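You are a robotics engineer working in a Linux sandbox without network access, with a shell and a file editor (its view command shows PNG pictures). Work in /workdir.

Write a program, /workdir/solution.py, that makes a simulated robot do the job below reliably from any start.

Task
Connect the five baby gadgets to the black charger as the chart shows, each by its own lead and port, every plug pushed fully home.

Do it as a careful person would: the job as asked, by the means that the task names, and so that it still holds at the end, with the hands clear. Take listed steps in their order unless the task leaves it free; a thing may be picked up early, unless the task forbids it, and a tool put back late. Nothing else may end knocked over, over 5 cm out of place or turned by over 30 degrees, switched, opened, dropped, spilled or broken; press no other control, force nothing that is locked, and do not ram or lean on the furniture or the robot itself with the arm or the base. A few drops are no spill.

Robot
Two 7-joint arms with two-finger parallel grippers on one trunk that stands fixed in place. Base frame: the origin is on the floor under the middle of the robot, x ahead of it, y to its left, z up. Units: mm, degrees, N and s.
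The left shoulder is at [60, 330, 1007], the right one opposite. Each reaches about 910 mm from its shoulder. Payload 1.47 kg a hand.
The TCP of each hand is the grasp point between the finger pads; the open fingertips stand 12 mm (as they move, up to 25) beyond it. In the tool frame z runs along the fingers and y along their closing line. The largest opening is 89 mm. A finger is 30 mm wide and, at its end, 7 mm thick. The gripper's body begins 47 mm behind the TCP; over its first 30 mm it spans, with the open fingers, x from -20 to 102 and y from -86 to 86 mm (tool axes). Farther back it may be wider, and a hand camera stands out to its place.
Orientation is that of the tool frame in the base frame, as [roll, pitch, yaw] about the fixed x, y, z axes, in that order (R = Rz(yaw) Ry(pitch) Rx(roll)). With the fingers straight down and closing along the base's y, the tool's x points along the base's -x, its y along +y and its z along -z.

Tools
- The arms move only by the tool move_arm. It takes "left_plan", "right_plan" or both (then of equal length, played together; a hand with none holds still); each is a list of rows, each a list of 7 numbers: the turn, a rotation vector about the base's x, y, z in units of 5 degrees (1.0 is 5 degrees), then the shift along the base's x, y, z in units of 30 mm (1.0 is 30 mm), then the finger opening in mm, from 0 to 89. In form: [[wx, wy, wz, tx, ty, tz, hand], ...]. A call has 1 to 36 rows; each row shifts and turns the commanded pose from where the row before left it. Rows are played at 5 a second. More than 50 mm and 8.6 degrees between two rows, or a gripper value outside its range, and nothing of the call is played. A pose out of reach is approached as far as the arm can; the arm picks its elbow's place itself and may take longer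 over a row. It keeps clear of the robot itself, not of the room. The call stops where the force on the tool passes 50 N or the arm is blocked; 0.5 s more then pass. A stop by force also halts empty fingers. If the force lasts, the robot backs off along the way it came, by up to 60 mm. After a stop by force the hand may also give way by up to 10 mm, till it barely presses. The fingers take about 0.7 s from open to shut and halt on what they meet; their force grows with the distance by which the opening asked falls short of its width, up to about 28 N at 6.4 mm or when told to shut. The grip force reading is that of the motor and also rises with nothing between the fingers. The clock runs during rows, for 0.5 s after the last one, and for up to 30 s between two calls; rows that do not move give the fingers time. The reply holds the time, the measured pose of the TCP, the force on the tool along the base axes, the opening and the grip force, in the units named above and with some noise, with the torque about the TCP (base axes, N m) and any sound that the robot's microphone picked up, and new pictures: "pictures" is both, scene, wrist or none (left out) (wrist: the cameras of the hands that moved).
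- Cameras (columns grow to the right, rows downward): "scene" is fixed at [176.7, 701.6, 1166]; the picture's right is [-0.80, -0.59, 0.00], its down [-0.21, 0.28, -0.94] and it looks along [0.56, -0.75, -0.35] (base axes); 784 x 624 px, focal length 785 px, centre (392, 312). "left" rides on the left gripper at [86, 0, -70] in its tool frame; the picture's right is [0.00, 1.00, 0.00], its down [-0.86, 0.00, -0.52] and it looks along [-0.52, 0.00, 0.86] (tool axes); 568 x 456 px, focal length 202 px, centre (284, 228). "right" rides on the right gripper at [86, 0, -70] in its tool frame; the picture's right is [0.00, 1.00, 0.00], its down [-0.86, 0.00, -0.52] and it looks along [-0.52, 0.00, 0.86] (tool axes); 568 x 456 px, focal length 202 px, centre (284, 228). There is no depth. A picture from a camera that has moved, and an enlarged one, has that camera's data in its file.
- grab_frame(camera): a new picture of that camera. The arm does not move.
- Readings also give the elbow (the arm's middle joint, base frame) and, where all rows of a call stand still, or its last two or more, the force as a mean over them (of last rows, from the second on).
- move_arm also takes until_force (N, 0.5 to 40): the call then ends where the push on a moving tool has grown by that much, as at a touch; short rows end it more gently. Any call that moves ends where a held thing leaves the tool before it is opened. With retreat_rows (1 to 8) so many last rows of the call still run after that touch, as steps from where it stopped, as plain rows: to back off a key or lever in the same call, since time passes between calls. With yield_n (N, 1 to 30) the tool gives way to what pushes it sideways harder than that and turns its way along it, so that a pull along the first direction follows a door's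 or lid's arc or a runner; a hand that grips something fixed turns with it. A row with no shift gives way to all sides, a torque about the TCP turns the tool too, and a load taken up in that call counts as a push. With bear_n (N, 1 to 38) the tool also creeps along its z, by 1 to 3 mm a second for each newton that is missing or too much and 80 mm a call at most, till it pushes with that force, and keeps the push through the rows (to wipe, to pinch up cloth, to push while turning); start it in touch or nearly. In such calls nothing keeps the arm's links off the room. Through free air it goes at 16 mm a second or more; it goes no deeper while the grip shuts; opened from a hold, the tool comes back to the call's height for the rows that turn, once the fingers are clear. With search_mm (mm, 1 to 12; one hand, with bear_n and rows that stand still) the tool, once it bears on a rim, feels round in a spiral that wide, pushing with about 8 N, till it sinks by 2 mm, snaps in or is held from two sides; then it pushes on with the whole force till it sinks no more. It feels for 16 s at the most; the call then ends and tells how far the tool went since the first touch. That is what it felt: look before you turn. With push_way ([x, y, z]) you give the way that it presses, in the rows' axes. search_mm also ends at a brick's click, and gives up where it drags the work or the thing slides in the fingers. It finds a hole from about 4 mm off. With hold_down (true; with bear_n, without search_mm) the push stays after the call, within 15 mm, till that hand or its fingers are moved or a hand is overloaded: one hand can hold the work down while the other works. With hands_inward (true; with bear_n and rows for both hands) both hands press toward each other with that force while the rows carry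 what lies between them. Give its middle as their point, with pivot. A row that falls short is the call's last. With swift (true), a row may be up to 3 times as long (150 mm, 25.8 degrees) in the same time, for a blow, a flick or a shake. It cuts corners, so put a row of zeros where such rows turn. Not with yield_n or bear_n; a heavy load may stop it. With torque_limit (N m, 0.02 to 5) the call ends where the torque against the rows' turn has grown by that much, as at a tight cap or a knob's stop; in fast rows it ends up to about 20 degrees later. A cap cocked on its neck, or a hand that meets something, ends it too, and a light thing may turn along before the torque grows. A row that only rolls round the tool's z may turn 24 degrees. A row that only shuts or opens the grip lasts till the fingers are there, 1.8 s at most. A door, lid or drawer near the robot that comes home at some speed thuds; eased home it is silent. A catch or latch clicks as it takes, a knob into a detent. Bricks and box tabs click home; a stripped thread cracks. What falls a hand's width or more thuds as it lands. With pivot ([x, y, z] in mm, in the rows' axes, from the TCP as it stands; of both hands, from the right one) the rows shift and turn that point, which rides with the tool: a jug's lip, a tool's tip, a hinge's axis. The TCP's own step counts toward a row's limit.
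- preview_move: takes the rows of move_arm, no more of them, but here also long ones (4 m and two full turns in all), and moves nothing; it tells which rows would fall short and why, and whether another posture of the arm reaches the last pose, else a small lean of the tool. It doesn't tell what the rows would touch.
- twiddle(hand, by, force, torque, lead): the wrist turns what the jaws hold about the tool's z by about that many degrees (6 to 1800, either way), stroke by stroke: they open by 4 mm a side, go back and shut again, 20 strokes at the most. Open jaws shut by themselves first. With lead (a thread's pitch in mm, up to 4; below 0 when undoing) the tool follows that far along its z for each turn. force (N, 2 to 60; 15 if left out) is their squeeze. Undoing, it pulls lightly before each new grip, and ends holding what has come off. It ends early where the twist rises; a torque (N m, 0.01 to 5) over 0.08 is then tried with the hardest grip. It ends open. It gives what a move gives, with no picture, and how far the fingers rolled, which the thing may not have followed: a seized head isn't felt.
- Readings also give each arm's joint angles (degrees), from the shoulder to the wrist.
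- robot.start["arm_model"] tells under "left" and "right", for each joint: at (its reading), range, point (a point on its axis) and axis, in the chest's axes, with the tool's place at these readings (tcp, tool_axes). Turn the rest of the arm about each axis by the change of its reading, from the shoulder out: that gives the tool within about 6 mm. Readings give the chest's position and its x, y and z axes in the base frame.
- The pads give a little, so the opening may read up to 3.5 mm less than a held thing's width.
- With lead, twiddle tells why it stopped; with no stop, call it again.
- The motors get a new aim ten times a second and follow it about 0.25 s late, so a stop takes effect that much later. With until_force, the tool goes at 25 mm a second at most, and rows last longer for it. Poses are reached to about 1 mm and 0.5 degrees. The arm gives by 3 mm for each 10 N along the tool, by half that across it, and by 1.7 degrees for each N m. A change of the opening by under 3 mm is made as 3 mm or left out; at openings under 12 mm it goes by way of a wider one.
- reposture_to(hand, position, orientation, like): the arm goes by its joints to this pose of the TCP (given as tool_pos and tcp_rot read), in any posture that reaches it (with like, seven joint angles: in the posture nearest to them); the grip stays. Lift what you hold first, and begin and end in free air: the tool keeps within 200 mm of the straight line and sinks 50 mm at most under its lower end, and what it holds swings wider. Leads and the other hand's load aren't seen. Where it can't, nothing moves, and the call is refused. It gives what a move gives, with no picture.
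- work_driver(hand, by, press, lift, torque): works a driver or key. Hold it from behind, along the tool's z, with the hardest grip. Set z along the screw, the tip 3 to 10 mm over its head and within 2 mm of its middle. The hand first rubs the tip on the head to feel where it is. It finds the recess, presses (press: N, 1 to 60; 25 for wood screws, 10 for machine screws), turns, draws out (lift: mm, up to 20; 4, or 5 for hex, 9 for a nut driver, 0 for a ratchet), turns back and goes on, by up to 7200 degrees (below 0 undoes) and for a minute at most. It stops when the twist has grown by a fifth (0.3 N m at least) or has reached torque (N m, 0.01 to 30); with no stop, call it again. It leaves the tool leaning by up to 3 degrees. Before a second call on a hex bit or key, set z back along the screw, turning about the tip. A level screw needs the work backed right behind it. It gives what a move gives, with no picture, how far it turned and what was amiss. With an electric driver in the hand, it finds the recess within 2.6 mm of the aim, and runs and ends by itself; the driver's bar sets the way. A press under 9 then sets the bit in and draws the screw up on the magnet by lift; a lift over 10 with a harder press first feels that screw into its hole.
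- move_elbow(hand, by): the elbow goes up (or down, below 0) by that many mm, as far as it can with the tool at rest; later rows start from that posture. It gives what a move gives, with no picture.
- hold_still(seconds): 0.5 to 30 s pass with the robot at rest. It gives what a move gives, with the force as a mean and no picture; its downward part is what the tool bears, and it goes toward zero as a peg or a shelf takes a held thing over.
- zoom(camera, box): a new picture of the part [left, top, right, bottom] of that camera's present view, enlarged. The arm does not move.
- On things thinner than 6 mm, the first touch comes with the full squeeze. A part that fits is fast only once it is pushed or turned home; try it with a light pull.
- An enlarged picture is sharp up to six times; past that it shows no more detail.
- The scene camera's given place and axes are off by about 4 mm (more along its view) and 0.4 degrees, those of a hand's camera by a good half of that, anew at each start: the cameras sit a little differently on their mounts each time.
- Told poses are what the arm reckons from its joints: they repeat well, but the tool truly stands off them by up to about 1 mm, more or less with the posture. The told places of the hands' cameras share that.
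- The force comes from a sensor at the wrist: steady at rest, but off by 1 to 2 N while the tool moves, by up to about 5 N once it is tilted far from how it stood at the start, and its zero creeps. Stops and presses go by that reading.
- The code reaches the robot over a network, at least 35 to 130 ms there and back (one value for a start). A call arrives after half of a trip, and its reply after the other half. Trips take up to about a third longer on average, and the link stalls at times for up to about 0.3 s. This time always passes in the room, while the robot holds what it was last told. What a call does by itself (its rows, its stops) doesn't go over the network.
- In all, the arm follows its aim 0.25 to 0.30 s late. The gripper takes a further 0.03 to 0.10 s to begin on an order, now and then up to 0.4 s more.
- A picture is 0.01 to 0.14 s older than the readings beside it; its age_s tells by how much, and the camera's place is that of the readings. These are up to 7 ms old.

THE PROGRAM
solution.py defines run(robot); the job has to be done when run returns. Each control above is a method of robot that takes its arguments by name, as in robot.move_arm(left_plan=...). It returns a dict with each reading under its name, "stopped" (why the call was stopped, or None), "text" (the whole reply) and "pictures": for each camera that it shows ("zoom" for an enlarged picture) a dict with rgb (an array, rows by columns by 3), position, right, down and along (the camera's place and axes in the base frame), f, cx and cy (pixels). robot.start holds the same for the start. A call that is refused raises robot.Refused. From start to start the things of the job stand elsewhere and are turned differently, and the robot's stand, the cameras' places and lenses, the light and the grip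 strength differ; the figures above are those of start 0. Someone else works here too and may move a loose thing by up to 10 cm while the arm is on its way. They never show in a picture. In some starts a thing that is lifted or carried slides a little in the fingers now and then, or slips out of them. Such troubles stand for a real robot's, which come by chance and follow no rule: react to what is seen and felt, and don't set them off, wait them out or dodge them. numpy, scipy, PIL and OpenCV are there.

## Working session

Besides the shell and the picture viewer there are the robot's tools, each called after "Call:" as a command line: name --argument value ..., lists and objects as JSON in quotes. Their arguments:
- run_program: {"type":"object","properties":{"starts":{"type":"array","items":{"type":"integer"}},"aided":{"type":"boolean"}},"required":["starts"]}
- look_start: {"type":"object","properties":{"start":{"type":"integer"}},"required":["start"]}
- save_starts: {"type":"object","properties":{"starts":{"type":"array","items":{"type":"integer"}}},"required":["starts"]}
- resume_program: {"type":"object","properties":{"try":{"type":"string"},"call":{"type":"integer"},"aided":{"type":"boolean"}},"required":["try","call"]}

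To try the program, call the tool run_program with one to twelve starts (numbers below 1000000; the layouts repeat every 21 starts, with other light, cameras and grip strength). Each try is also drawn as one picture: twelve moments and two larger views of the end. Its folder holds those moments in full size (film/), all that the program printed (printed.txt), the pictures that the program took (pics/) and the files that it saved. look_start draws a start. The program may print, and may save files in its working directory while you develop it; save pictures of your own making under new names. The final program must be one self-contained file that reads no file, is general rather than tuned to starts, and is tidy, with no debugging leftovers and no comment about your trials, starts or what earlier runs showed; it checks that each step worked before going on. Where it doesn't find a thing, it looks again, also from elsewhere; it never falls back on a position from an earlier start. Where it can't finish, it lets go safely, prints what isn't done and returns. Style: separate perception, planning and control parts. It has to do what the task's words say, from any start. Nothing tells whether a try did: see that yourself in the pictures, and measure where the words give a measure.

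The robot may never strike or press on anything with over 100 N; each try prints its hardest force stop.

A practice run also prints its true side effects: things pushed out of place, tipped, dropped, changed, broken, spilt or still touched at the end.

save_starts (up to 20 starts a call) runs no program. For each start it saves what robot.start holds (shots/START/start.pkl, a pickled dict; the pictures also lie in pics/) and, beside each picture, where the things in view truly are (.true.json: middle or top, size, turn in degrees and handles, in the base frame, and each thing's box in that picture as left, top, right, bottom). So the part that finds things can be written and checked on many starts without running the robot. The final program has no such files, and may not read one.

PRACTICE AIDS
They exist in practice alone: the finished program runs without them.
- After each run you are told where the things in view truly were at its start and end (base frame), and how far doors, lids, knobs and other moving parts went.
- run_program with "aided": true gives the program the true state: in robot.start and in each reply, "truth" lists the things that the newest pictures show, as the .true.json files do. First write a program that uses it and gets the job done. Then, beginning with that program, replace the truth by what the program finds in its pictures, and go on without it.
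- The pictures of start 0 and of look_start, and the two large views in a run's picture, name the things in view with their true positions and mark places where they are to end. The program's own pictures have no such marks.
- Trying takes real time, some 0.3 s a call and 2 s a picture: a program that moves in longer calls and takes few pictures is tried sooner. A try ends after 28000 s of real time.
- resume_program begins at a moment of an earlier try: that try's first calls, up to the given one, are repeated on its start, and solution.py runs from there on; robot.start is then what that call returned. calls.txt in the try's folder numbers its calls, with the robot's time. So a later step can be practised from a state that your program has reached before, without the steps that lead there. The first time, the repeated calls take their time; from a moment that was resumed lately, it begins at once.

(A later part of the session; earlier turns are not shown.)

```bash
cd /workdir && cat src/p0_geometry.py src/p1_perception.py
```

```text
"""Connects five gadgets to a charger, each by the lead and the port that the chart names.

Units are mm, degrees and N. A pose is (x, y, z, yaw, tilt, roll). In a hand's own frame x points
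the way a held plug points, y along the closing line and z up the fingers; in a plug's own frame
x points to its metal tip and z up.
"""
from dataclasses import dataclass, field
from functools import cache, reduce
from itertools import permutations, product

import cv2
import numpy as np
from scipy.optimize import least_squares, linear_sum_assignment
from scipy.spatial import cKDTree
from scipy.spatial.transform import Rotation


# ---------------------------------------------------------------------------------------------
# Geometry and dimensions
# ---------------------------------------------------------------------------------------------

TOOL_TO_HAND = np.diag([-1.0, 1.0, -1.0])
CAMERA_MOUNT = np.array([[0.0, 0.8563, 0.5165, -85.5],
                         [1.0, 0.0, 0.0, 0.0],
                         [0.0, 0.5165, -0.8563, 70.0],
                         [0.0, 0.0, 0.0, 1.0]])
PICTURE_SIZE = np.array([568, 456])
WIDE_OPEN = 89.0
FINGER_REACH = 24.7
FINGER_HALF_WIDTH = 15.0
FINGER_THICKNESS = 7.0

PLUG_LENGTH = 28.0
PLUG_THICKNESS = 12.0
PLUG_WIDTH = {"large": 18.0, "small": 14.0}
PLUG_ROUNDING = 1.8
CORD_THICKNESS = 4.0
SLEEVE_THICKNESS = 7.2
SOCKET_HEIGHT = 37.0
PORT_PITCH = 38.0
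SOCKET_SIZE = {"port": (13.0, 5.5), "flat": (9.0, 3.4), "round": (6.3, 6.3)}
TIP_LENGTH = {"port": 9.0, "flat": 6.5, "round": 10.0}


@dataclass(frozen=True)
class Shape:
    """A plug's body, as it lies."""
    size: str
    on_side: bool = False

    @property
    def width(self):
        return PLUG_THICKNESS if self.on_side else PLUG_WIDTH[self.size]

    @property
    def height(self):
        return PLUG_WIDTH[self.size] if self.on_side else PLUG_THICKNESS


class Setback(Exception):
    """A step did not work out; the job may try it again."""


class OutOfReach(Setback):
    """Neither arm can follow a path."""


class Caught(Setback):
    """A lead has caught on something, which it may have moved."""


def frame(x=0.0, y=0.0, z=0.0, yaw=0.0, tilt=0.0, roll=0.0):
    matrix = np.eye(4)
    matrix[:3, :3] = Rotation.from_euler("ZXY", [yaw, roll, -tilt], degrees=True).as_matrix()
    matrix[:3, 3] = x, y, z
    return matrix


def unwrap(angle, near, period=360.0):
    return near + (angle - near + period / 2) % period - period / 2


def pose_of(matrix, near_yaw=0.0):
    yaw, roll, pitch = Rotation.from_matrix(matrix[:3, :3]).as_euler("ZXY", degrees=True)
    return np.array([*matrix[:3, 3], unwrap(yaw, near_yaw), -pitch, roll])


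def shifted(pose, x=0.0, y=0.0, z=0.0, yaw=0.0, tilt=0.0, roll=0.0):
    return np.asarray(pose, float) + [x, y, z, yaw, tilt, roll]


def advanced(pose, ahead, up=0.0):
    """The pose, moved level along its own heading, and up."""
    return shifted(pose, *(ahead * frame(yaw=pose[3])[:2, 0]), up)


def transform(matrix, points):
    return np.asarray(points, float) @ matrix[:3, :3].T + matrix[:3, 3]


def unit(vectors):
    return vectors / np.linalg.norm(vectors, axis=-1, keepdims=True)


def disc(diameter):
    size = int(diameter) // 2 * 2 + 1
    return cv2.getStructuringElement(cv2.MORPH_ELLIPSE, (size, size))


# ---------------------------------------------------------------------------------------------
# Perception: pictures and outlines
# ---------------------------------------------------------------------------------------------

# Hue, half width of the hue window, least saturation.
LEAD_COLOURS = {"yellow": (46, 12, 0.62), "red": (0, 13, 0.55), "green": (116, 30, 0.30),
                "blue": (220, 18, 0.33), "purple": (282, 32, 0.28)}
# Mixes of red, green and blue that are high on a lead of that colour and low on all around it.
COLOUR_CONTRAST = {"yellow": (0.1, 0.9, -1.0), "red": (1.0, -1.0, 0.0), "green": (-0.8, 1.0, -0.2),
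                   "blue": (-0.8, -0.2, 1.0), "purple": (0.2, -1.0, 0.8)}


@dataclass
class View:
    """A picture with the frames of its camera and of the hand that carries it."""
    rgb: np.ndarray
    camera: np.ndarray
    hand: np.ndarray
    focal: float
    centre: np.ndarray

    @classmethod
    def from_picture(cls, picture, correction):
        told = np.eye(4)
        axes = np.column_stack([picture["right"], picture["down"], picture["along"]])
        told[:3, :3] = Rotation.from_matrix(axes).as_matrix()
        told[:3, 3] = picture["position"]
        hand = told @ np.linalg.inv(CAMERA_MOUNT)
        return cls(np.asarray(picture["rgb"]), hand @ correction @ CAMERA_MOUNT, hand,
                   float(picture["f"]), np.array([picture["cx"], picture["cy"]], float))

    @property
    def eye(self):
        return self.camera[:3, 3]

    def from_hand(self):
        """The same view, in the hand's own frame."""
        return View(self.rgb, np.linalg.inv(self.hand) @ self.camera, np.eye(4), self.focal, self.centre)

    def depth(self, points):
        return (np.asarray(points, float) - self.eye) @ self.camera[:3, 2]

    def project(self, points):
        local = (np.asarray(points, float) - self.eye) @ self.camera[:3, :3]
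        return self.centre + self.focal * local[..., :2] / np.maximum(local[..., 2:], 1.0)

    def shows(self, points, margin=2):
        pixels = self.project(points)
        return np.all((pixels > margin) & (pixels < PICTURE_SIZE - margin), axis=-1)

    def ray(self, pixels):
        slopes = (np.asarray(pixels, float) - self.centre) / self.focal
        return slopes @ self.camera[:3, :2].T + self.camera[:3, 2]

    def on_plane(self, pixels, axis, level):
        """Where the pixels' rays meet the plane on which the given coordinate equals level."""
        rays = self.ray(pixels)
        return self.eye + rays * ((level - self.eye[axis]) / rays[..., axis])[..., None]

    def smooth(self, sigma=0.9):
        return cv2.GaussianBlur(self.rgb.astype(np.float32), (0, 0), sigma)


def sample(image, pixels):
    spots = (pixels - 0.5).astype(np.float32)
    return cv2.remap(image, spots[..., 0], spots[..., 1], cv2.INTER_LINEAR, borderMode=cv2.BORDER_REPLICATE)


def triangulate(sightings):
    """The point nearest to the rays of (view, pixel) pairs."""
    across = [np.eye(3) - np.outer(ray, ray) for ray in (unit(v.ray(pixel)) for v, pixel in sightings)]
    return np.linalg.solve(sum(across), sum(a @ v.eye for a, (v, _) in zip(across, sightings)))


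def colour_masks(rgb, leniency=1.0):
    hue, saturation, value = cv2.split(cv2.cvtColor(rgb.astype(np.float32) / 255, cv2.COLOR_RGB2HSV))
    masks = {}
    for colour, (middle, window, least) in LEAD_COLOURS.items():
        masks[colour] = ((np.abs(unwrap(hue, middle) - middle) < window) & (saturation > least * leniency)
                         & (saturation * value > 0.2 * least * leniency))
    return masks


def colour_field(view, colour):
    """An image that steps down at the outline of a plug of that colour."""
    rgb = view.smooth(1.2)
    return rgb @ np.float32(COLOUR_CONTRAST[colour]) / (0.5 * rgb.max(axis=2) + 50)


def darkness_field(view):
    return -np.log(view.smooth(1.2).max(axis=2) + 40)


def match_edges(view, image, points, tangents, outward, reach):
    """Looks across each model edge for the image's steepest step down, within reach (mm)."""
    pixels = view.project(points)
    along = unit(view.project(points + 0.1 * tangents) - pixels)
    normals = np.stack([-along[:, 1], along[:, 0]], axis=1)
    normals *= np.sign(np.sum((view.project(points + 0.1 * outward) - pixels) * normals, axis=1))[:, None]
    scale = view.focal / view.depth(points)
    offsets = np.linspace(-reach, reach, 81)[None, :] * scale[:, None]
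    profiles = sample(image, pixels[:, None] + normals[:, None] * offsets[..., None])
    drop = -np.gradient(profiles, axis=1) / (offsets[:, 1:2] - offsets[:, :1])
    best = np.argmax(drop * (1 - 0.4 * np.linspace(-1, 1, 81) ** 2), axis=1)
    rows = np.arange(len(best))
    strength = drop[rows, best] * (view.shows(points, 4) & (best > 0) & (best < 80))
    weights = np.clip(strength / max(0.5 * np.percentile(strength, 80), 0.008) - 0.25, 0, 1)
    return pixels + normals * offsets[rows, best][:, None], normals / scale[:, None], weights


def fit_outline(edges_from, views, images, pose, spread, reaches, start=None):
    """Fits a rigid body's pose to its outline in the views, staying within about spread of pose.

    edges_from(eye) gives the body's outline as seen from there, in the body's frame. Returns the
    pose and the share of the outline that the pictures bear out.
    """
    expected = np.asarray(pose, float)
    pose = expected if start is None else start
    for reach in reaches:
        body = frame(*pose)
        matches = []
        for view, image in zip(views, images):
            points, tangents, outward = edges_from(transform(np.linalg.inv(body), view.eye))
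            matches.append((view, points, *match_edges(view, image, transform(body, points),
                                                       tangents @ body[:3, :3].T, outward @ body[:3, :3].T, reach)))

        def gaps(candidate):
            moved = frame(*candidate)
            return np.concatenate([np.sum((view.project(transform(moved, points)) - found) * normals, axis=1)
                                   for view, points, found, normals, _ in matches])

        weights = np.concatenate([match[-1] for match in matches])
        for _ in range(4):
            gap = gaps(pose)
            trust = weights / (1 + (gap / (0.2 * reach)) ** 2) / 0.4 ** 2
            slope = np.column_stack([(gaps(pose + step) - gap) / 0.01 for step in 0.01 * np.eye(6)])
            prior = 1 / np.asarray(spread, float) ** 2
            pose = pose - np.linalg.solve(slope.T @ (slope * trust[:, None]) + np.diag(prior),
                                          slope.T @ (trust * gap) + prior * (pose - expected))
    return pose, float(np.mean(np.exp(-(gaps(pose) / 0.35) ** 2) * (weights > 0.2)))


def points_along(segments, count):
    """Spreads points over (start, end, outward) segments; gives them with tangents and outward ways."""
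    start, end, outward = (np.repeat(np.array(part, float), count, axis=0) for part in zip(*segments))
    share = np.tile((np.arange(count) + 0.5) / count, len(segments))[:, None]
    return start + share * (end - start), unit(end - start), outward


def finger_outline(opening):
    """The edges that the two wide open fingers show to their own camera."""
    segments = []
    for side in (1, -1):
        pad, end = side * opening / 2, -10.4
        back = pad + side * FINGER_THICKNESS
        segments += [((-15, pad + 3 * side, end), (-15, pad + 6 * side, end), (0, 0, -1)),
                     ((-15, back, end + 7), (-15, back, end + 1), (0, side, 0)),
                     ((10, pad, end - 1), (-11, pad, end - 1), (0, -side, 0)),
                     ((15.4, pad, end + 28), (15.4, pad, end + 7), (0, -side, 0))]
    return lambda eye: points_along(segments, 12)


def plug_outline(shape):
    """The outline of a plug's body, a box with rounded edges."""
    half = np.array([PLUG_LENGTH, shape.width, shape.height]) / 2 - PLUG_ROUNDING

    def edges_from(eye):
        segments = []
        for axis, run in enumerate(np.eye(3)):
            first, second = np.eye(3)[[(axis + 1) % 3, (axis + 2) % 3]]
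            for a, b in ((first, second), (first, -second), (-first, second), (-first, -second)):
                middle = (a + b) * half
                for normal in unit(np.cross(run, middle - eye)) * np.array([[1], [-1]]):
                    if normal @ a >= 0 and normal @ b >= 0:
                        centre = middle + PLUG_ROUNDING * normal
                        segments.append((centre - run * half, centre + run * half, normal))
        return points_along(segments, 16)
    return edges_from


def held_outline(shape):
    """The front and rear edges of a gripped plug; its sides blur with their images in the pads."""
    def edges_from(eye):
        points, tangents, outward = plug_outline(shape)(eye)
        clear = (np.abs(tangents[:, 1]) > 0.9) & ((points[:, 0] > 0) | (np.abs(points[:, 1]) > SLEEVE_THICKNESS / 2))
        return points[clear], tangents[clear], outward[clear]
    return edges_from


def socket_outline(kind):
    """The rim of a socket's opening, in a frame whose x runs into it."""
    wide, high = np.array(SOCKET_SIZE[kind]) / 2
    if kind == "round":
        turn = np.radians(np.arange(0, 361, 30))
        corners = np.column_stack([0 * turn, wide * np.cos(turn), high * np.sin(turn)])
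    else:
        corners = np.array([(0, wide, high), (0, -wide, high), (0, -wide, -high), (0, wide, -high), (0, wide, high)])
    segments = [(a, b, unit(a + b)) for a, b in zip(corners, corners[1:])]
    return lambda eye: points_along(segments, 48 // len(segments))


def camera_correction(view, opening):
    """How a hand's camera sits off its told place, from the fingers in its picture; None if unclear."""
    view = view.from_hand()
    image = darkness_field(view)
    fits = []
    for start in sorted(product((0, 5, -5), (0, 3, -3, 6, -6), (0, 4, -4, 8, -8)), key=np.linalg.norm):
        fits.append(fit_outline(finger_outline(opening), [view], [image], np.zeros(6), (4, 3, 4, 0.2, 0.05, 0.2),
                                (3, 2, 1, 0.8), start=np.array([*start, 0, 0, 0.0])))
        if fits[-1][1] > 0.85:
            break
    pose, support = max(fits, key=lambda fit: fit[1])
    note("  fingers", len(fits), support)  #DEV
    return np.linalg.inv(frame(*pose)) if support > 0.66 else None
```

```bash
cd /workdir && cat src/p2_scene.py
```

```text
# ---------------------------------------------------------------------------------------------
# Perception: leads and plugs
# ---------------------------------------------------------------------------------------------

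WOOD = np.float32([150, 126, 90])


@dataclass
class Sighting:
    """A plug as it lies on the table."""
    colour: str
    pose: np.ndarray
    breadth: float


class TableMap:
    """Where each lead lies, from above, at one cell a millimetre."""

    def __init__(self, views, table, low, high):
        self.table = table
        self.origin = np.array(low, float)
        xs, ys = np.meshgrid(np.arange(low[0], high[0]), np.arange(low[1], high[1]), indexing="ij")
        points = np.stack([xs, ys, np.full(xs.shape, table + 5.0)], axis=-1)
        distance = np.array([np.where(view.shows(points), view.depth(points) / view.focal
                                      * np.linalg.norm(points - view.eye, axis=-1), np.inf) for view in views])
        self.views, self.source = views, distance.argmin(axis=0)
        self.rgb = np.zeros((*xs.shape, 3), np.float32)
        for index, view in enumerate(views):
            part = (self.source == index) & np.isfinite(distance[index])
            if part.any():
                blur = max(0.5, 0.4 * view.focal / (view.eye[2] - table))
                colours = sample(view.smooth(blur), view.project(points))[part]
                self.rgb[part] = colours * WOOD / np.median(colours, axis=0)
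        self.masks = colour_masks(self.rgb)
        for colour, mask in self.masks.items():
            _, labels, stats, _ = cv2.connectedComponentsWithStats(mask.astype(np.uint8))
            self.masks[colour] = mask & (stats[:, cv2.CC_STAT_AREA] > 20)[labels]

    def points(self, colour):
        return np.argwhere(self.masks[colour]) + self.origin

    def cord_near(self, colour, point):
        """The middle and the yaw of the piece of bare cord next to a point; None if there is none."""
        points = self.points(colour)
        distances = np.linalg.norm(points - point, axis=1)
        if distances.min(initial=np.inf) > 15:
            return None
        piece = points[np.linalg.norm(points - points[distances.argmin()], axis=1) < 15]
        if len(piece) < 40:
            return None
        spread, axes = np.linalg.eigh(np.cov(piece.T))
        return (piece.mean(axis=0), np.degrees(np.arctan2(axes[1, 1], axes[0, 1]))) if spread[0] < 7 else None

    def lying_on(self, colour):
        """The colours of the leads that lie across this one, and so hide pieces of it."""
        count, labels = cv2.connectedComponents(self.masks[colour].astype(np.uint8))
        pieces = [np.argwhere(labels == label) for label in range(1, count)]
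        others = {c: cv2.dilate(mask.astype(np.uint8), disc(5)) for c, mask in self.masks.items() if c != colour}
        found = set()
        while len(pieces) > 1:
            joined = pieces.pop()
            links = [cKDTree(joined).query(piece) for piece in pieces]
            nearest = np.argmin([gaps.min() for gaps, _ in links])
            gaps, ends = links[nearest]
            gap = np.linspace(pieces[nearest][gaps.argmin()], joined[ends[gaps.argmin()]], 12).round().astype(int)
            found |= {other for other, mask in others.items() if mask[tuple(gap.T)].mean() > 0.4}
            pieces[nearest] = np.concatenate([pieces[nearest], joined])
        return found

    def slack(self, colour, first, last):
        """How much longer a lead is, at the least, than the straight line between its plugs."""
        span, (x, y) = np.linalg.norm(last - first), unit(last - first)
        along, aside = ((self.points(colour) - first) @ [(x, -y), (y, x)]).T
        course = [(at, np.median(aside[np.abs(along - at) < 5])) for at in np.linspace(0, span, int(span / 20) + 2)
                  if np.sum(np.abs(along - at) < 5) > 15]
        steps = np.diff(np.reshape(course, (-1, 2)), axis=0)
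        return np.sum(np.linalg.norm(steps, axis=1) - steps[:, 0])

    def shadows(self, sighting, point):
        """Whether the sighting is where a thing held up at that point shows in the map."""
        return any(np.linalg.norm(view.on_plane(view.project(point), 2, self.table + 5)[:2] - sighting.pose[:2]) < 18
                   for view in self.views if view.shows(point))

    def shows(self, colour, point):
        """Whether any of the pictures has that colour at a point of the room."""
        return any(colour_masks(sample(view.smooth(1.5), view.project(point)[None, None]), 0.8)[colour].any()
                   for view in self.views if view.shows(point))

    def cover(self, mask, centre, yaw, along, across):
        """The share of a rectangle, given in axes at centre turned by yaw, that the mask covers."""
        u, v = np.meshgrid(np.arange(*along), np.arange(*across))
        cells = transform(frame(*centre, 0, yaw), np.stack([u, v, 0 * u], axis=-1))[..., :2] - self.origin
        return float(cv2.remap(mask.astype(np.float32), cells[..., 1].astype(np.float32),
                               cells[..., 0].astype(np.float32), cv2.INTER_LINEAR).mean())

    def plugs(self, colour):
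        """Every plug of that colour: a stout patch with a cord at one end."""
        mask = self.masks[colour]
        others = np.any([m for c, m in self.masks.items() if c != colour], axis=0)
        bridged = cv2.morphologyEx(mask.astype(np.uint8), cv2.MORPH_CLOSE, disc(15)) > 0
        solid = cv2.morphologyEx((mask | (bridged & others)).astype(np.uint8), cv2.MORPH_CLOSE, disc(3))
        for contour in cv2.findContours(solid, cv2.RETR_CCOMP, cv2.CHAIN_APPROX_SIMPLE)[0]:
            if cv2.contourArea(contour) < 450:
                cv2.drawContours(solid, [contour], -1, 1, -1)
        count, labels, stats, _ = cv2.connectedComponentsWithStats(cv2.morphologyEx(solid, cv2.MORPH_OPEN, disc(11)))
        found = []
        for label in range(1, count):
            if not 200 < stats[label, cv2.CC_STAT_AREA] < 1300:
                continue
            cells = np.argwhere(labels == label)
            spread, axes = np.linalg.eigh(np.cov(cells.T))
            centre = cells.mean(axis=0) + self.origin
            yaw = np.degrees(np.arctan2(axes[1, 1], axes[0, 1]))
            half = np.sqrt(3 * spread[1])
            if self.cover(solid, centre, yaw, (half + 4, half + 22), (-7, 8)) > \
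                    self.cover(solid, centre, yaw, (-half - 22, -half - 4), (-7, 8)):
                yaw += 180
            pose = np.array([*centre, self.table + PLUG_THICKNESS / 2, unwrap(yaw, 0), 0, 0])
            found.append(Sighting(colour, pose, np.sqrt(12 * spread[0])))
        return found

    def plug_near(self, colour, point):
        return next((plug for plug in self.plugs(colour) if np.linalg.norm(plug.pose[:2] - point[:2]) < 25), None)


def table_height(left, right):
    """The level at which the leads in two pictures, taken side by side, fall on one another."""
    masks = [colour_masks(view.smooth(0.6)) for view in (left, right)]
    levels = np.arange(right.eye[2] - 520, right.eye[2] - 200)
    agreement = np.zeros(len(levels))
    for colour in LEAD_COLOURS:
        stout = [cv2.GaussianBlur(mask[colour].astype(np.float32), (0, 0), 2.0) ** 2 for mask in masks]
        rows, columns = np.nonzero(stout[0] > 0.1)
        pixels = np.column_stack([columns, rows])[None] + 0.5
        for index, level in enumerate(levels if len(rows) else ()):
            points = left.on_plane(pixels, 2, level)
            agreement[index] += np.sum(stout[0][rows, columns] * right.shows(points)
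                                       * sample(stout[1], right.project(points)))
    return levels[agreement.argmax()] - PLUG_THICKNESS / 2 if agreement.max() > 20 else None


def fit_lying_plug(views, sighting, sizes):
    """The shape and exact pose of a plug near the sighting, and how well the pictures bear it out."""
    images = [colour_field(view, sighting.colour) for view in views]
    x, y, z, yaw, _, _ = sighting.pose
    fits = []
    for shape in (Shape(size, on_side) for size in sizes for on_side in (False, True)):
        resting = (x, y, z + (shape.height - PLUG_THICKNESS) / 2, yaw, 0, 0)
        fits.append((shape, *fit_outline(plug_outline(shape), views, images, resting,
                                         (8, 8, 1.5, 15, 3, 6), (5, 3, 2, 1.2, 0.8))))
    note("  fits", *[f"{u:.2f} {s.size[0]}{int(s.on_side)} {p.round(1).tolist()}" for s, p, u in sorted(fits, key=lambda fit: -fit[2])[:2]])  #DEV
    return max(fits, key=lambda fit: fit[2] - 0.05 * fit[0].on_side)


def fit_held_plug(view, colour, shape, expected, square):
    """A gripped plug's pose in the hand, and how well the picture bears it out."""
    views, images = [view.from_hand()], [colour_field(view, colour)]
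    fits = []
    for nod, spread in ((0, 2), (8, 5), (-8, 5), (16, 5), (-16, 5)):
        fits.append(fit_outline(held_outline(shape), views, images, shifted(expected, tilt=nod),
                                (1, 0.05, 1, 0.1, spread, 1 if square else 6), (3, 1.5, 1, 0.7)))
        if fits[-1][1] > 0.85:
            break
    return max(fits, key=lambda fit: fit[1])


def lies_across(view, colour, shape, pose):
    """Whether another lead hides part of a plug, and so lies on top of it."""
    corners = np.array([(x, y, z) for x in (-0.4, 0.6) for y in (-0.35, 0.35) for z in (0, 0.4)])
    corners = transform(frame(*pose), corners * (PLUG_LENGTH, shape.width, shape.height))
    inside = np.zeros(view.rgb.shape[:2], np.uint8)
    cv2.fillConvexPoly(inside, cv2.convexHull(view.project(corners).astype(np.int32)), 1)
    others = np.any([mask for c, mask in colour_masks(view.smooth(1.5)).items() if c != colour], axis=0)
    return others[inside > 0].sum() > 0.06 * inside.sum()


# ---------------------------------------------------------------------------------------------
# Perception: sockets, labels and the chart
# ---------------------------------------------------------------------------------------------

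@dataclass(eq=False)
class Socket:
    position: np.ndarray
    kind: str
    label: np.ndarray = None


def dark_spots(view, table):
    """Small dark patches on a plain ground that would be the size of a socket at its height."""
    value = view.smooth(0.7).max(axis=2)
    scale = view.focal / (view.eye[2] - table) / 1.25
    ground = cv2.morphologyEx(value, cv2.MORPH_CLOSE, np.ones((int(11 * scale) | 1,) * 2, np.uint8))
    darkness = 1 - value / np.maximum(ground, 1)
    dark = ((darkness > 0.4) & (ground > 50)).astype(np.uint8)
    count, labels, stats, centres = cv2.connectedComponentsWithStats(dark)
    spots = []
    for label in range(1, count):
        left, top, wide, high, area = stats[label]
        point = view.on_plane(centres[label] + 0.5, 2, table + SOCKET_HEIGHT)
        scale = view.focal / max(view.depth(point), 1)
        rim = int(2.5 * scale) + 2
        if min(left, top) < rim or left + wide + rim > value.shape[1] or top + high + rim > value.shape[0]:
            continue
        if not (4.5 < wide / scale < 17 and 1.2 < high / scale < 10 and area > 0.5 * wide * high):
            continue
        box = np.s_[top - rim:top + high + rim, left - rim:left + wide + rim]
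        own = (labels[box] == label).astype(np.uint8)
        ring = cv2.dilate(own, disc(2 * rim)) > cv2.dilate(own, disc(rim))
        if np.mean(darkness[box][ring] > 0.3) < 0.04:
            spots.append((centres[label] + 0.5, point, wide / scale, high / scale))
    return spots


def find_sockets(views, table):
    """The sockets that two or more of the views agree on, from the robot's left to its right."""
    spots = [(view, *spot) for view in views for spot in dark_spots(view, table)]
    sockets = []
    while spots:
        near = [np.linalg.norm(spot[2] - spots[0][2]) < 10 for spot in spots]
        group = [spot for spot, close in zip(spots, near) if close]
        spots = [spot for spot, close in zip(spots, near) if not close]
        if np.ptp([spot[0].eye[1] for spot in group]) < 50:
            continue
        position = triangulate([spot[:2] for spot in group])
        if abs(position[2] - table - SOCKET_HEIGHT) > 7:
            continue
        view, _, _, wide, high = min(group, key=lambda spot: abs(spot[0].eye[1] - position[1]))
        kind = "round" if wide < 1.65 * high else "port" if wide > 11.3 else "flat"
        sockets.append(Socket(position, kind, face_text(view, position)))
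    return sorted(sockets, key=lambda socket: -socket.position[1])


def refine_socket(view, socket, yaw):
    """The socket's exact place on its gadget's face, or None if the picture doesn't show it near there."""
    image = darkness_field(view)
    fits = []
    for up, aside in product((0, -4, -8), (0, 4, -4, 8, -8, 12, -12)):
        expected = (*(socket.position + (0, aside, up)), yaw, 0, 0)
        fits.append(fit_outline(socket_outline(socket.kind), [view], [image], expected,
                                (0.05, 3, 2, 0.05, 0.05, 0.05), (2.5, 1.5, 0.8, 0.6)))
        if fits[-1][1] > 0.85:
            break
    pose, support = max(fits, key=lambda fit: fit[1])
    note("  socket", len(fits), pose[:3] - socket.position, support)  #DEV
    # Its height can't have changed: if it seems lower, then the gadget stands nearer.
    height = np.clip(pose[2], socket.position[2] - 1.5, socket.position[2] + 1.5)
    return view.on_plane(view.project(pose[:3]), 2, height) if support > 0.78 else None


def ink_of(picture):
    """How strongly each pixel belongs to dark writing."""
    grey = picture.max(axis=2)
    return 1 - grey / np.maximum(cv2.morphologyEx(grey, cv2.MORPH_CLOSE, np.ones((15, 15), np.uint8)), 1)


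def cropped_word(ink):
    strokes = np.abs(np.diff(ink, axis=1)).sum(axis=1)
    rows = np.flatnonzero(strokes >= 0.45 * strokes.max())
    peaks = ink[rows[0]:rows[-1] + 1].max(axis=0)
    columns = np.flatnonzero(peaks >= 0.55 * np.percentile(peaks, 80))
    return ink[max(rows[0] - 4, 0):rows[-1] + 5, columns[0]:columns[-1] + 1]


def face_text(view, position):
    """The strip of a gadget's face that bears its name."""
    across, up = np.meshgrid(np.arange(48, -48, -0.3), np.arange(34, 9, -0.3))
    return ink_of(sample(view.smooth(0.5), view.project(position + np.stack([0 * up, across, up], axis=-1))))


def word_likeness(word, strip):
    """How well a word from the chart matches somewhere on a strip, at whatever size."""
    scores = [0.0]
    for width in np.arange(0.6, 0.92, 0.008) * strip.shape[1]:
        for stretch in (0.85, 1.0, 1.15):
            height = min(stretch * width * word.shape[0] / word.shape[1], strip.shape[0])
            template = cv2.resize(word, (int(width), max(int(height), 1)))
            scores.append(cv2.matchTemplate(strip, template, cv2.TM_CCOEFF_NORMED).max())
    return max(scores)


def white_balanced(rgb):
    """The picture, with the bright half of its middle made neutral."""
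    rows, columns, _ = np.array(rgb.shape) // 3
    middle = rgb[rows:-rows, columns:-columns].reshape(-1, 3)
    return rgb * 200 / np.median(middle[middle.min(axis=1) >= np.median(middle.min(axis=1))], axis=0)


def chart_bars(rgb):
    """(colour, pixels) of the leads that are drawn on the chart, one below the other; None if unclear."""
    hue, saturation, value = cv2.split(cv2.cvtColor(rgb.astype(np.float32) / 255, cv2.COLOR_RGB2HSV))
    paper = (saturation < 0.33) & (value > 0.47)
    _, labels, stats, _ = cv2.connectedComponentsWithStats(np.uint8((saturation > 0.34) & (value > 0.25)))
    bars = []
    for label in np.flatnonzero((stats[:, 2] > 50) & (stats[:, 2] > 4 * stats[:, 3])):
        own = (labels == label).astype(np.uint8)
        if label and paper[cv2.dilate(own, disc(9)) > cv2.dilate(own, disc(5))].mean() > 0.8:
            bars.append(label)
    if len(bars) < len(LEAD_COLOURS):
        return None
    spans = stats[bars][:, (0, 2)]
    bars = np.array(bars)[np.argsort(np.abs(spans - np.median(spans, axis=0)).sum(axis=1))[:len(LEAD_COLOURS)]]
    mismatch = np.array([[np.median(np.abs(unwrap(hue[labels == bar], middle) - middle)) for bar in bars]
                         for middle, _, _ in LEAD_COLOURS.values()])
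    rows, columns = linear_sum_assignment(mismatch)
    if mismatch[rows, columns].max() > 30:
        return None
    return [(colour, np.argwhere(labels == bar)[:, ::-1] + 0.5) for colour, bar in zip(LEAD_COLOURS, bars[columns])]


def read_chart(view):
    """The chart's rows from the top: each lead's colour and its gadget's name. None if unclear."""
    rgb = white_balanced(view.smooth(0.6))
    bars = []
    for colour, pixels in chart_bars(rgb) or ():
        first, last = pixels[:, 0].min(), pixels[:, 0].max()
        ends = [(end, pixels[np.abs(pixels[:, 0] - end) < 0.08 * (last - first), 1].mean()) for end in (last, first)]
        bars.append((colour, ends))
    if not bars:
        return None
    # The hand cameras ride upside down, so the chart's top row is the picture's lowest.
    bars.sort(key=lambda bar: -bar[1][0][1])
    flat = np.float32([(end, 0.27 * row) for row in range(len(bars)) for end in (0, 1)])
    seen = np.float32([end for _, ends in bars for end in ends])
    homography, _ = cv2.findHomography(flat, seen)
    if homography is None or np.abs(cv2.perspectiveTransform(flat[None], homography) - seen).max() > 4:
        return None
    rows = []
    for row, (colour, _) in enumerate(bars):
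        patch = np.stack(np.meshgrid(np.arange(1.03, 2.09, 0.004), 0.27 * row + np.arange(-0.15, 0.06, 0.004)), -1)
        rows.append((colour, cropped_word(ink_of(sample(rgb, cv2.perspectiveTransform(patch, homography))))))
    return rows
```

```bash
cd /workdir && cat src/p5_job.py
```

```text
# ---------------------------------------------------------------------------------------------
# The job
# ---------------------------------------------------------------------------------------------

MOST_TRIES = 10
MOST_BROKEN_ROUNDS = 8


class Job:
    def __init__(self, robot):
        self.arms = {1: Arm(robot, "left"), -1: Arm(robot, "right")}
        self.table = None
        self.bench = None
        self.leads = []
        self.row_in_doubt = False
        self.setbacks = 0
        self.attempted = None

    @property
    def connections(self):
        return [end for lead in self.leads for end in lead.ends]

    @property
    def empty_sockets(self):
        taken = [connection.socket for connection in self.connections if connection.home]
        return [socket for socket in self.bench.sockets if socket not in taken]

    # Moving the hands about

    def lookout(self, side, y=None):
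        y = self.bench.middle + side * 250 if y is None else y
        return np.array([self.bench.face(y) - 50, y, self.bench.table + 230, 0, -5, 0])

    def place_hands(self, poses, settle=0):
        """Brings the hands of {side: pose} to these poses in free air, however their yaw is wound."""
        goals = {}
        for side, pose in poses.items():
            arm = self.arms[side]
            goal = shifted(pose, yaw=unwrap(pose[3], arm.pose[3]) - pose[3])
            goals[arm] = goal if strain(side, goal) < 0.6 else np.array(pose, float)
        for arm in move_together(goals, settle):
            if not arm.reposture(poses[arm.side]):
                raise Setback(f"the {arm.name} hand can't reach its lookout")

    def untwist_arms(self):
        """Brings an arm that has wound itself into an awkward posture back to the plain one."""
        rests = {side: shifted(self.lookout(side), x=-110, z=40) for side in self.arms}
        for side, arm in self.arms.items():
            if arm.is_contorted:
                self.place_hands(rests)
                arm.reposture(rests[side])

    def make_room(self, arm, poses):
        """Moves the other hand out of the way of these poses."""
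        other = self.arms[-arm.side]
        nearest = max(other.side * transform(frame(*pose), (0, 0, up))[1] for pose in poses for up in (0, 200))
        if other.side * other.pose[1] < nearest + 290:
            self.place_hands({other.side: self.lookout(other.side, other.side * (nearest + 300))})

    def choose_arm(self, paths):
        """An arm that can follow one of the paths, and that path with its yaw wound to suit the arm."""
        for side, path in ways_to_reach(paths)[:6]:
            self.make_room(self.arms[side], path)
            if can_follow({self.arms[side]: path}):
                return self.arms[side], path
        raise OutOfReach("neither arm reaches it")

    def set_down(self, arm):
        """Lays what a hand grips on the table, clear of the sockets, and lets go."""
        back = shifted(arm.pose, x=min(self.bench.face(arm.pose[1]) - 70 - arm.pose[0], 0))
        height = hand_hull(back, arm.width)[:, 2].min() - self.bench.table
        arm.feel(back, force=HARDEST_TUG, pace=SLOW)
        arm.feel(shifted(arm.pose, z=1 - height), force=3, pace=SLOW)
        arm.grip(arm.width + 12)

    def withdraw(self, arm):
        """Takes a hand up and away from the things on the table, empty, and opens it."""
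        if arm.opening == 0:
            self.set_down(arm)
        if arm.pose[2] < self.bench.table + 150:
            clear = pose_of(frame(*arm.pose) @ frame(z=25), arm.pose[3])
            clear = raised(clear, max(self.bench.table + 75 - clear[2], 0))
            back = min(self.bench.face(clear[1]) - 70, clear[0])
            arm.move(clear, pace=CAREFUL, within=40)
            arm.move(np.array([back, clear[1], self.bench.table + 170, clear[3], 5, 0]), within=np.inf)
        arm.opening = WIDE_OPEN

    # Getting to know the table

    def get_bearings(self):
        """Checks the cameras against the fingers and finds the height of the table."""
        height = min(arm.robot.start[f"{arm.name}_tool_pos"][2] for arm in self.arms.values()) - 40
        unchecked = list(self.arms.values())
        for ahead, aside in ((550, 210), (510, 150), (590, 270), (550, 100)):
            poses = {side: np.array([ahead, side * aside, height, 0, -20, 0]) for side in self.arms}
            for side, arm in self.arms.items():
                arm.reposture(poses[side])
            self.place_hands(poses, settle=1)
            for arm in list(unchecked):
                arm.correction = np.eye(4)
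                view = arm.look(transform(frame(*arm.pose), (0, 0, 5)), 2.25)
                correction = camera_correction(view, arm.width)
                note("correction", arm.name, None if correction is None else pose_of(correction)); dump("cal", view=view, op=arm.read("grip_width"))  #DEV
                if correction is not None:
                    arm.correction = correction
                    unchecked.remove(arm)
            table = table_height(*(arm.look() for arm in self.arms.values()))
            note("table", table)  #DEV
            if table is not None and not unchecked:
                return table
        raise Setback("the leads or the fingers could not be made out")

    def row_scans(self, table, ahead, middle):
        """Gives the empty sockets that are seen along the row, each time from other places."""
        for back, shift in ((0, 0), (35, 40), (-25, -40), (70, -20)):
            views = []
            for step in (-140, 0, 140):
                self.place_hands({side: (ahead - 115 - back, middle + shift + side * 210 + step, table + 190, 0, 12, 0)
                                  for side in self.arms}, settle=1)
                views += [arm.look((ahead, arm.pose[1], table + 10), 2.0) for arm in self.arms.values()]
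            sockets = find_sockets(views, table)
            note("sockets", *[(k.kind[0], k.position.round(1).tolist()) for k in sockets]); dump("row", views=views, table=table)  #DEV
            yield sockets
            if sockets:
                ahead = np.median([socket.position[0] for socket in sockets])

    def find_row(self, table):
        for sockets in self.row_scans(table, ahead=690, middle=0):
            if sockets:
                x, _, z = np.median([socket.position for socket in sockets], axis=0)
                bench = Bench(z - SOCKET_HEIGHT, [socket for socket in sockets if abs(socket.position[0] - x) < 40
                                                  and abs(socket.position[2] - z) < 3])
                if len(bench.ports) == len(bench.gadgets) == len(LEAD_COLOURS):
                    return bench
        raise Setback("not all sockets were found")

    def update_row(self):
        """Measures the empty sockets anew."""
        bench = self.bench
        self.untwist_arms()
        for found in self.row_scans(bench.table, bench.line[1], bench.middle):
            if bench.relocate(self.empty_sockets, found):
                return
        raise Setback("not all sockets were found again")

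    def seat(self, position):
        """Slides a gadget, or the charger, back till it stands square against the rail."""
        x, y, _ = position
        arm = self.arms[1 if y > 0 else -1]
        before = np.array([x - 42, y, self.bench.table + 49, unwrap(0, arm.pose[3]), 25, 0])
        above = shifted(before, x=-25, z=45)
        self.make_room(arm, [before])
        arm.move(shifted(above, z=max(arm.pose[2] - above[2] - 60, 0)), above, before, opening=40)
        arm.feel(shifted(before, x=150), force=16, pace=(3, 1))
        note("  seat", position, arm.pose, arm.read("ft_force"))  #DEV
        arm.move(shifted(arm.pose, x=-12), above)

    def square_row(self, sockets):
        """Seats the things that these sockets belong to, and again any that still stand out."""
        bench = self.bench
        for _ in range(3):
            things = [socket for socket in bench.gadgets if socket in sockets and socket in self.empty_sockets]
            if any(port in sockets for port in bench.ports):
                things += [bench.ports[index] for index in (2, 1, 3, 0, 4) if bench.ports[index] in self.empty_sockets][:1]
            if not things:
                return
            self.untwist_arms()
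            for side, arm in self.arms.items():
                for socket in sorted(things, key=lambda socket: abs(socket.position[1])):
                    if (socket.position[1] > 0) == (side > 0):
                        self.seat(socket.position)
                self.withdraw(arm)
            self.update_row()
            sockets = bench.standing_out

    def read_leads(self):
        arm, bench = self.arms[1], self.bench
        y = bench.ports[2].position[1]
        for aside, up, tilt in ((130, 350, 45), (70, 330, 42), (20, 310, 48)):
            pose = np.array([bench.face(y) - 75, y + aside, bench.table + up, 0, tilt, 0])
            self.make_room(arm, [pose])
            self.place_hands({1: pose})
            view = arm.look((bench.face(y) + 190, y, bench.table + 220), 2.0)
            dump("chart", view=view)  #DEV
            chart = read_chart(view)
            leads = chart and assign_sockets(chart, bench)
            if leads:
                return leads
        raise Setback("the chart could not be read")

    def survey(self):
        """Maps the leads on the table, from other places after each setback."""
        bench = self.bench
        aside, back = ((0, 0), (50, 20), (-50, -10))[self.setbacks % 3]
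        self.untwist_arms()
        self.place_hands({side: shifted(self.lookout(side), x=-back, y=aside) for side in self.arms})
        views = [arm.look((bench.face(arm.pose[1]) - 120, arm.pose[1] + half, bench.table), 2.4)
                 for arm in self.arms.values() for half in (-150, 150)]
        face = bench.face(bench.middle)
        dump("survey", views=views, bench=bench, leads=self.leads)  #DEV
        return TableMap(views, bench.table, (face - 260, bench.middle - 560), (face - 4, bench.middle + 560))

    def look_down(self, arm, grasp_pose, point):
        """Maps the table round a point, from above the pose in which the hand is to take hold there."""
        over = raised(grasp_pose, 110)
        arm.move(shifted(over, z=60), over, opening=50, settle=1)
        high = np.minimum(point[:2] + 110, (self.bench.face(point[1]) - 3, np.inf))
        return TableMap([arm.look(point[:3], 2.8)], self.bench.table, point[:2] - 110, high)

    # Laying a lead out better

    def take(self, arm, planner, colour, grip, pose, widths):
        """Looks at a lead round a point, from above about that pose, and grips it as the planner says."""
        self.attempted = grip
        near = self.look_down(arm, pose, np.append(grip, self.bench.table))
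        grasp = planner(near, colour, grip, pose[3], self.bench)
        if grasp is None:
            dump("lost", views=near.views, plug=grip, colour=colour, bench=self.bench)  #DEV
            raise Setback("there is no place to take hold")
        arm.land(grasp, spare_cords=widths[0] > CORD_THICKNESS)
        arm.close(np.mean(widths))
        note("  took", arm.width)  #DEV
        if not widths[0] < arm.width < widths[1]:
            arm.grip(grasp.opening)
            raise Setback("the fingers are not closed on it alone")

    def drag(self, drag, table_map):
        """Takes a lead by its cord and shifts it over the table."""
        bench, colour = self.bench, drag.lead.colour
        self.attempted = drag.grip
        grasps = [plan_cord_grasp(table_map, colour, drag.grip, heading, bench) for heading in (0, 180)]
        arm, (_, pose, _) = self.choose_arm([[raised(grasp.pose, 170), grasp.pose, drag_goal(grasp.pose, drag.shift, bench)]
                                             for grasp in grasps if grasp])
        note("pick", "Drag", colour, arm.name, drag.grip, drag.shift, pose)  #DEV
        self.take(arm, plan_cord_grasp, colour, drag.grip, pose, (0.5, CORD_THICKNESS + 2))
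        carry({arm: [drag_goal(arm.pose, (0, 0), bench), drag_goal(arm.pose, drag.shift, bench)]})
        self.set_down(arm)

    def lift(self, lift, table_map):
        """Takes a lead by both plugs, with the cameras turned outward, and lays it down elsewhere."""
        bench, colour, arms = self.bench, lift.lead.colour, list(self.arms.values())
        note("pick", "Hoist", colour, "both", lift.grips.ravel(), lift.goals.ravel(), lift.slant, np.linalg.norm(np.diff(lift.goals, axis=0)) - np.linalg.norm(np.diff(lift.grips, axis=0)))  #DEV
        poses = []
        for arm, grip in zip(arms, lift.grips):
            self.attempted = grip
            grasp = plan_lifting_grasp(table_map, colour, grip, 270 * arm.side, bench)
            if grasp is None:
                raise Setback("there is no place to take hold")
            poses.append(grasp.pose)
        if not can_follow({arm: [raised(pose, 170), pose, *path]
                           for arm, pose, path in zip(arms, poses, lifting_paths(poses, lift, bench))}):
            raise OutOfReach("the hands can't lift it together")
        if move_together({arm: raised(pose, 170) for arm, pose in zip(arms, poses)}):
            raise Setback("the hands did not get above it")
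        for arm, grip, pose in zip(arms, lift.grips, poses):
            self.take(arm, plan_lifting_grasp, colour, grip, pose, (PLUG_THICKNESS - 2, PLUG_WIDTH["large"] + 3))
        carry(dict(zip(arms, lifting_paths([arm.pose for arm in arms], lift, bench))))
        dump("lifted", views=[arm.look() for arm in arms])  #DEV
        for arm in arms:
            self.set_down(arm)

    def roll_over(self, plug):
        """Lays a plug that stands on its side on its broad face."""
        arm, (high, start, *rolling, resting) = self.choose_arm(rolling_paths(plug, self.bench))
        note("  roll", arm.name, start, resting)  #DEV
        arm.move(high, raised(start, 30), opening=PLUG_THICKNESS + 12)
        if arm.feel(start, force=3, pace=SLOW):
            raise Setback("the fingers came down on something")
        arm.grip(0)
        if abs(arm.width - PLUG_THICKNESS) > 2:
            note("  width", arm.width)  #DEV
            raise Setback("the fingers are not closed on the plug alone")
        for pose in rolling:
            if arm.feel(pose, force=8, pace=CAREFUL):
                note("  roll stopped", arm.pose, arm.read("ft_force"), arm.reply["stopped"])  #DEV
                break
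            dump("roll", view=arm.look())  #DEV
        arm.feel(resting, force=3, pace=CREEP)
        # The lower finger stays where it is as the hand opens, and is then drawn from under the plug.
        _, across, up = frame(*arm.pose)[:3, :3].T
        opened = shifted(arm.pose, *(4.5 * np.sign(across[2]) * across))
        arm.opening = PLUG_THICKNESS + 8
        arm.press(opened, opened, opened, shifted(opened, *(30 * up[:2]), 3))

    # Making a connection

    def inspect(self, arm, lead, plug, grasp_pose):
        """Looks at a plug from above and from close by; gives its shape, its pose and a map round it."""
        near = self.look_down(arm, grasp_pose, plug)
        sighting, views = near.plug_near(lead.colour, plug), list(near.views)
        if sighting is None:
            dump("lost", views=near.views, plug=plug, colour=lead.colour, bench=self.bench)  #DEV
            raise Setback("it is no longer where it was")
        sighting.pose[3] = unwrap(sighting.pose[3], plug[3], 180)
        sizes = [end.size for end in lead.ends if not end.home]
        shape, plug, support = fit_lying_plug(views, sighting, sizes)
        over = plan_grasp(plug, shape.width, GRASP_TILT[shape.size], self.bench)
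        if over is not None:
            arm.move(raised(over.pose, 30), opening=over.opening + 8, settle=2)
            views.append(arm.look(plug[:3], 5.0))
            shape, plug, support = fit_lying_plug(views, sighting, sizes)
        dump("lying", views=views, sighting=sighting, bench=self.bench, shape=shape, plug=plug)  #DEV
        if support < 0.35:
            raise Setback("it can't be made out")
        if lies_across(views[-1], lead.colour, shape, plug):
            raise Setback("another lead lies on it")
        return shape, plug, near

    def close_on(self, arm, colour, shape, plug, opening):
        """Grips the plug between the fingers, once more if it doesn't sit where it should."""
        height = arm.pose[2]
        for last in (False, False, True):
            arm.close(shape.width)
            view = arm.look(transform(frame(*arm.pose), (0, 0, -FINGER_REACH)), 5.0)
            hold = Hold(arm, colour, shape, pose_of(np.linalg.inv(view.hand) @ frame(*plug)))
            hold.measure(view)
            if last or 2.5 < hold.sticks_out < 8:
                return hold
            note("  regrip", hold.sticks_out)  #DEV
            plug = hold.plug
            arm.press(shifted(arm.pose, z=height - arm.pose[2]), pace=CREEP)
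            arm.grip(opening)
            arm.press(advanced(arm.pose, hold.sticks_out - PLUG_STICKS_OUT), pace=CREEP)

    def lay_down(self, hold, pose):
        """Carries a held plug to where it is to lie with that pose, and lets go."""
        note("  lay down", pose)  #DEV
        goal = hold.hand_for(frame(*shifted(pose, z=20)), pose[3])
        carry({hold.arm: carry_path(hold.arm.pose, goal, self.bench)})
        self.set_down(hold.arm)

    def plug_in(self, hold, connection, turn):
        """Carries a held plug to its socket, pushes it home and lets go; False if it must be gripped anew."""
        arm, bench, socket = hold.arm, self.bench, connection.socket
        tip = TIP_LENGTH[socket.kind]

        def hand_at(position, gap):
            return hold.hand_for(plug_in_socket(position, bench.yaw, tip + gap), turn)

        carry({arm: carry_path(arm.pose, hand_at(socket.position, STAND_OFF), bench)})
        for _ in range(2):
            arm.move(hand_at(socket.position, STAND_OFF), pace=SLOW, settle=2, within=4)
            view = arm.look(0.6 * hold.plug[:3] + 0.4 * socket.position, 4.6)
            if not (hold.measure(view) and hold.is_sound):
                return False
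            position = refine_socket(view, socket, bench.yaw)
            if position is None:
                break
            bench.slide(socket, position[1])
            insertion = Insertion(hold, tip)
            for gap in (14, 5):
                arm.move(hand_at(position, gap), pace=SLOW, within=4)
            note("  aim", hand_at(position, 0)[0] % 100, arm.measured(turn) - hand_at(position, 5)); mark("before push")  #DEV
            if insertion.run():
                connection.home, connection.snapped = True, arm.heard_snap
                arm.grip(hold.shape.width + 8)
                return True
            dump("missed", view=arm.look(position, 6))  #DEV
            arm.press(shifted(arm.pose, x=-20))
        note("PRINT socket missed")  #DEV
        self.row_in_doubt = True
        return False

    def choose_route(self, plug, grasp, connection, table_map):
        """An arm for a lying plug, the whole turns that it adds to the yaw, a pose in which it can lay the
        plug down, and whether it can also take the plug all the way into its socket."""
        stages = staging_poses(plug, connection.socket, other_leads(table_map, connection.colour)[0], self.bench)
        routes = [(connecting_path(plug, grasp, connection.socket, self.bench), stages[0], True),
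                  *((moving_path(plug, grasp, [frame(*stage)], self.bench), stage, False) for stage in stages)]
        for path, stage, direct in routes:
            try:
                arm, wound = self.choose_arm([path])
            except OutOfReach:
                continue
            turn = wound[0][3] - path[0][3]
            return arm, turn, shifted(stage, yaw=turn), direct
        raise OutOfReach("neither arm reaches it")

    def connect(self, lead, connection, sighting, table_map):
        """One try at a plug: it ends at home, or lying on the table for the next try."""
        bench, tilt = self.bench, GRASP_TILT[connection.size]
        plug = np.array([*sighting.pose[:3], unwound_yaw(lead, connection, sighting.pose[3]), 0, 0])
        grasp = plan_grasp(plug, PLUG_WIDTH[connection.size], tilt, bench)
        if grasp is None:
            raise Setback("there is no room for the fingers")
        arm, turn, stage, direct = self.choose_route(plug, grasp, connection, table_map)
        note("pick", connection, arm.name, turn, "" if direct else "MOVE")  #DEV
        shape, plug, near = self.inspect(arm, lead, shifted(plug, yaw=turn), shifted(grasp.pose, yaw=turn))
        if shape.on_side and not (connection.socket.kind == "round" and lead.other(connection).home):
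            self.withdraw(arm)
            self.roll_over(plug)
            return
        lead.known_sizes.append((plug[:2], shape.size))
        if shape.size != connection.size:
            note("PRINT other one")  #DEV
            return
        grasp = plan_grasp(plug, shape.width, tilt, bench, *other_leads(near, lead.colour))
        if grasp is None:
            raise Setback("there is no room for the fingers")
        arm.land(grasp, spare_cords=True)
        hold = self.close_on(arm, lead.colour, shape, plug, grasp.opening)
        arm.press(advanced(arm.pose, -10, 5), raised(advanced(arm.pose, -10), 22))
        if not (direct and hold.is_sound and self.plug_in(hold, connection, turn)):
            self.lay_down(hold, stage)
            lead.known_sizes.append((stage[:2], shape.size))

    # The whole

    def prepare(self):
        self.table = self.table or self.get_bearings()
        if self.bench is None:
            self.bench = self.find_row(self.table)
            self.row_in_doubt = True
            self.square_row(self.bench.sockets)
            self.row_in_doubt = False
        self.leads = self.read_leads()

    def act(self, table_map, sightings, places):
        """Does what is best done next, and remembers where that fails."""
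        action = Forecast(self.leads, places, table_map, self.bench).next_action()
        lead = next(lead for lead in self.leads if action in lead.ends) if isinstance(action, Connection) else action.lead
        try:
            if isinstance(action, Connection):
                action.tries += 1
                self.attempted = places[action]
                if action not in sightings:
                    raise Setback("its plug is not to be seen")
                self.connect(lead, action, sightings[action], table_map)
            else:
                lead.moves += 1
                (self.lift if isinstance(action, Lift) else self.drag)(action, table_map)
        except Setback as setback:
            self.setbacks += 1
            self.row_in_doubt |= isinstance(setback, Caught)
            lead.bad_places.append(self.attempted)
            print(f"{lead}: {setback}")

    def clear_hands(self):
        for arm in self.arms.values() if self.bench else ():
            self.withdraw(arm)

    def round(self):
        """Surveys the table and does one thing; tells whether there was anything left to try."""
        self.clear_hands()
        if not self.leads:
            self.prepare()
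        checkpoint(self)  #DEV
        if self.row_in_doubt:
            self.row_in_doubt = False
            self.update_row()
            self.square_row(self.bench.standing_out)
        table_map = self.survey()
        sightings = {end: seen for lead in self.leads for end, seen in match_plugs(lead, table_map).items()}
        note("survey", *[f"{c.size[0]}{c.colour[0]}{s.pose[[0, 1, 3]].round().astype(int).tolist()}{s.breadth:.0f}" for c, s in sightings.items()])  #DEV
        if all(end.home or end.tries >= MOST_TRIES for end in self.connections):
            return False
        places = {end: place for lead in self.leads for end, place in plug_places(lead, sightings, table_map).items()
                  if end.tries < MOST_TRIES}
        if not places:
            raise Setback("the loose leads are not to be seen")
        self.act(table_map, sightings, places)
        return True

    def work(self):
        for _ in range(MOST_BROKEN_ROUNDS):
            try:
                while self.round():
                    pass
                return
            except Setback as setback:
                self.setbacks += 1
                print(setback)

    def finish(self):
        """Leaves the hands empty and clear, and tells what isn't done."""
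        try:
            self.clear_hands()
        except Setback as setback:
            print(setback)
        undone = [str(end) for end in self.connections if not (end.home and end.snapped)] if self.leads else ["all plugs"]
        print("Not pushed home: " + ", ".join(undone) if undone else "All ten plugs are home.")


def run(robot):
    job = Job(robot)
    restore(job)  #DEV
    job.work()
    job.finish()
```

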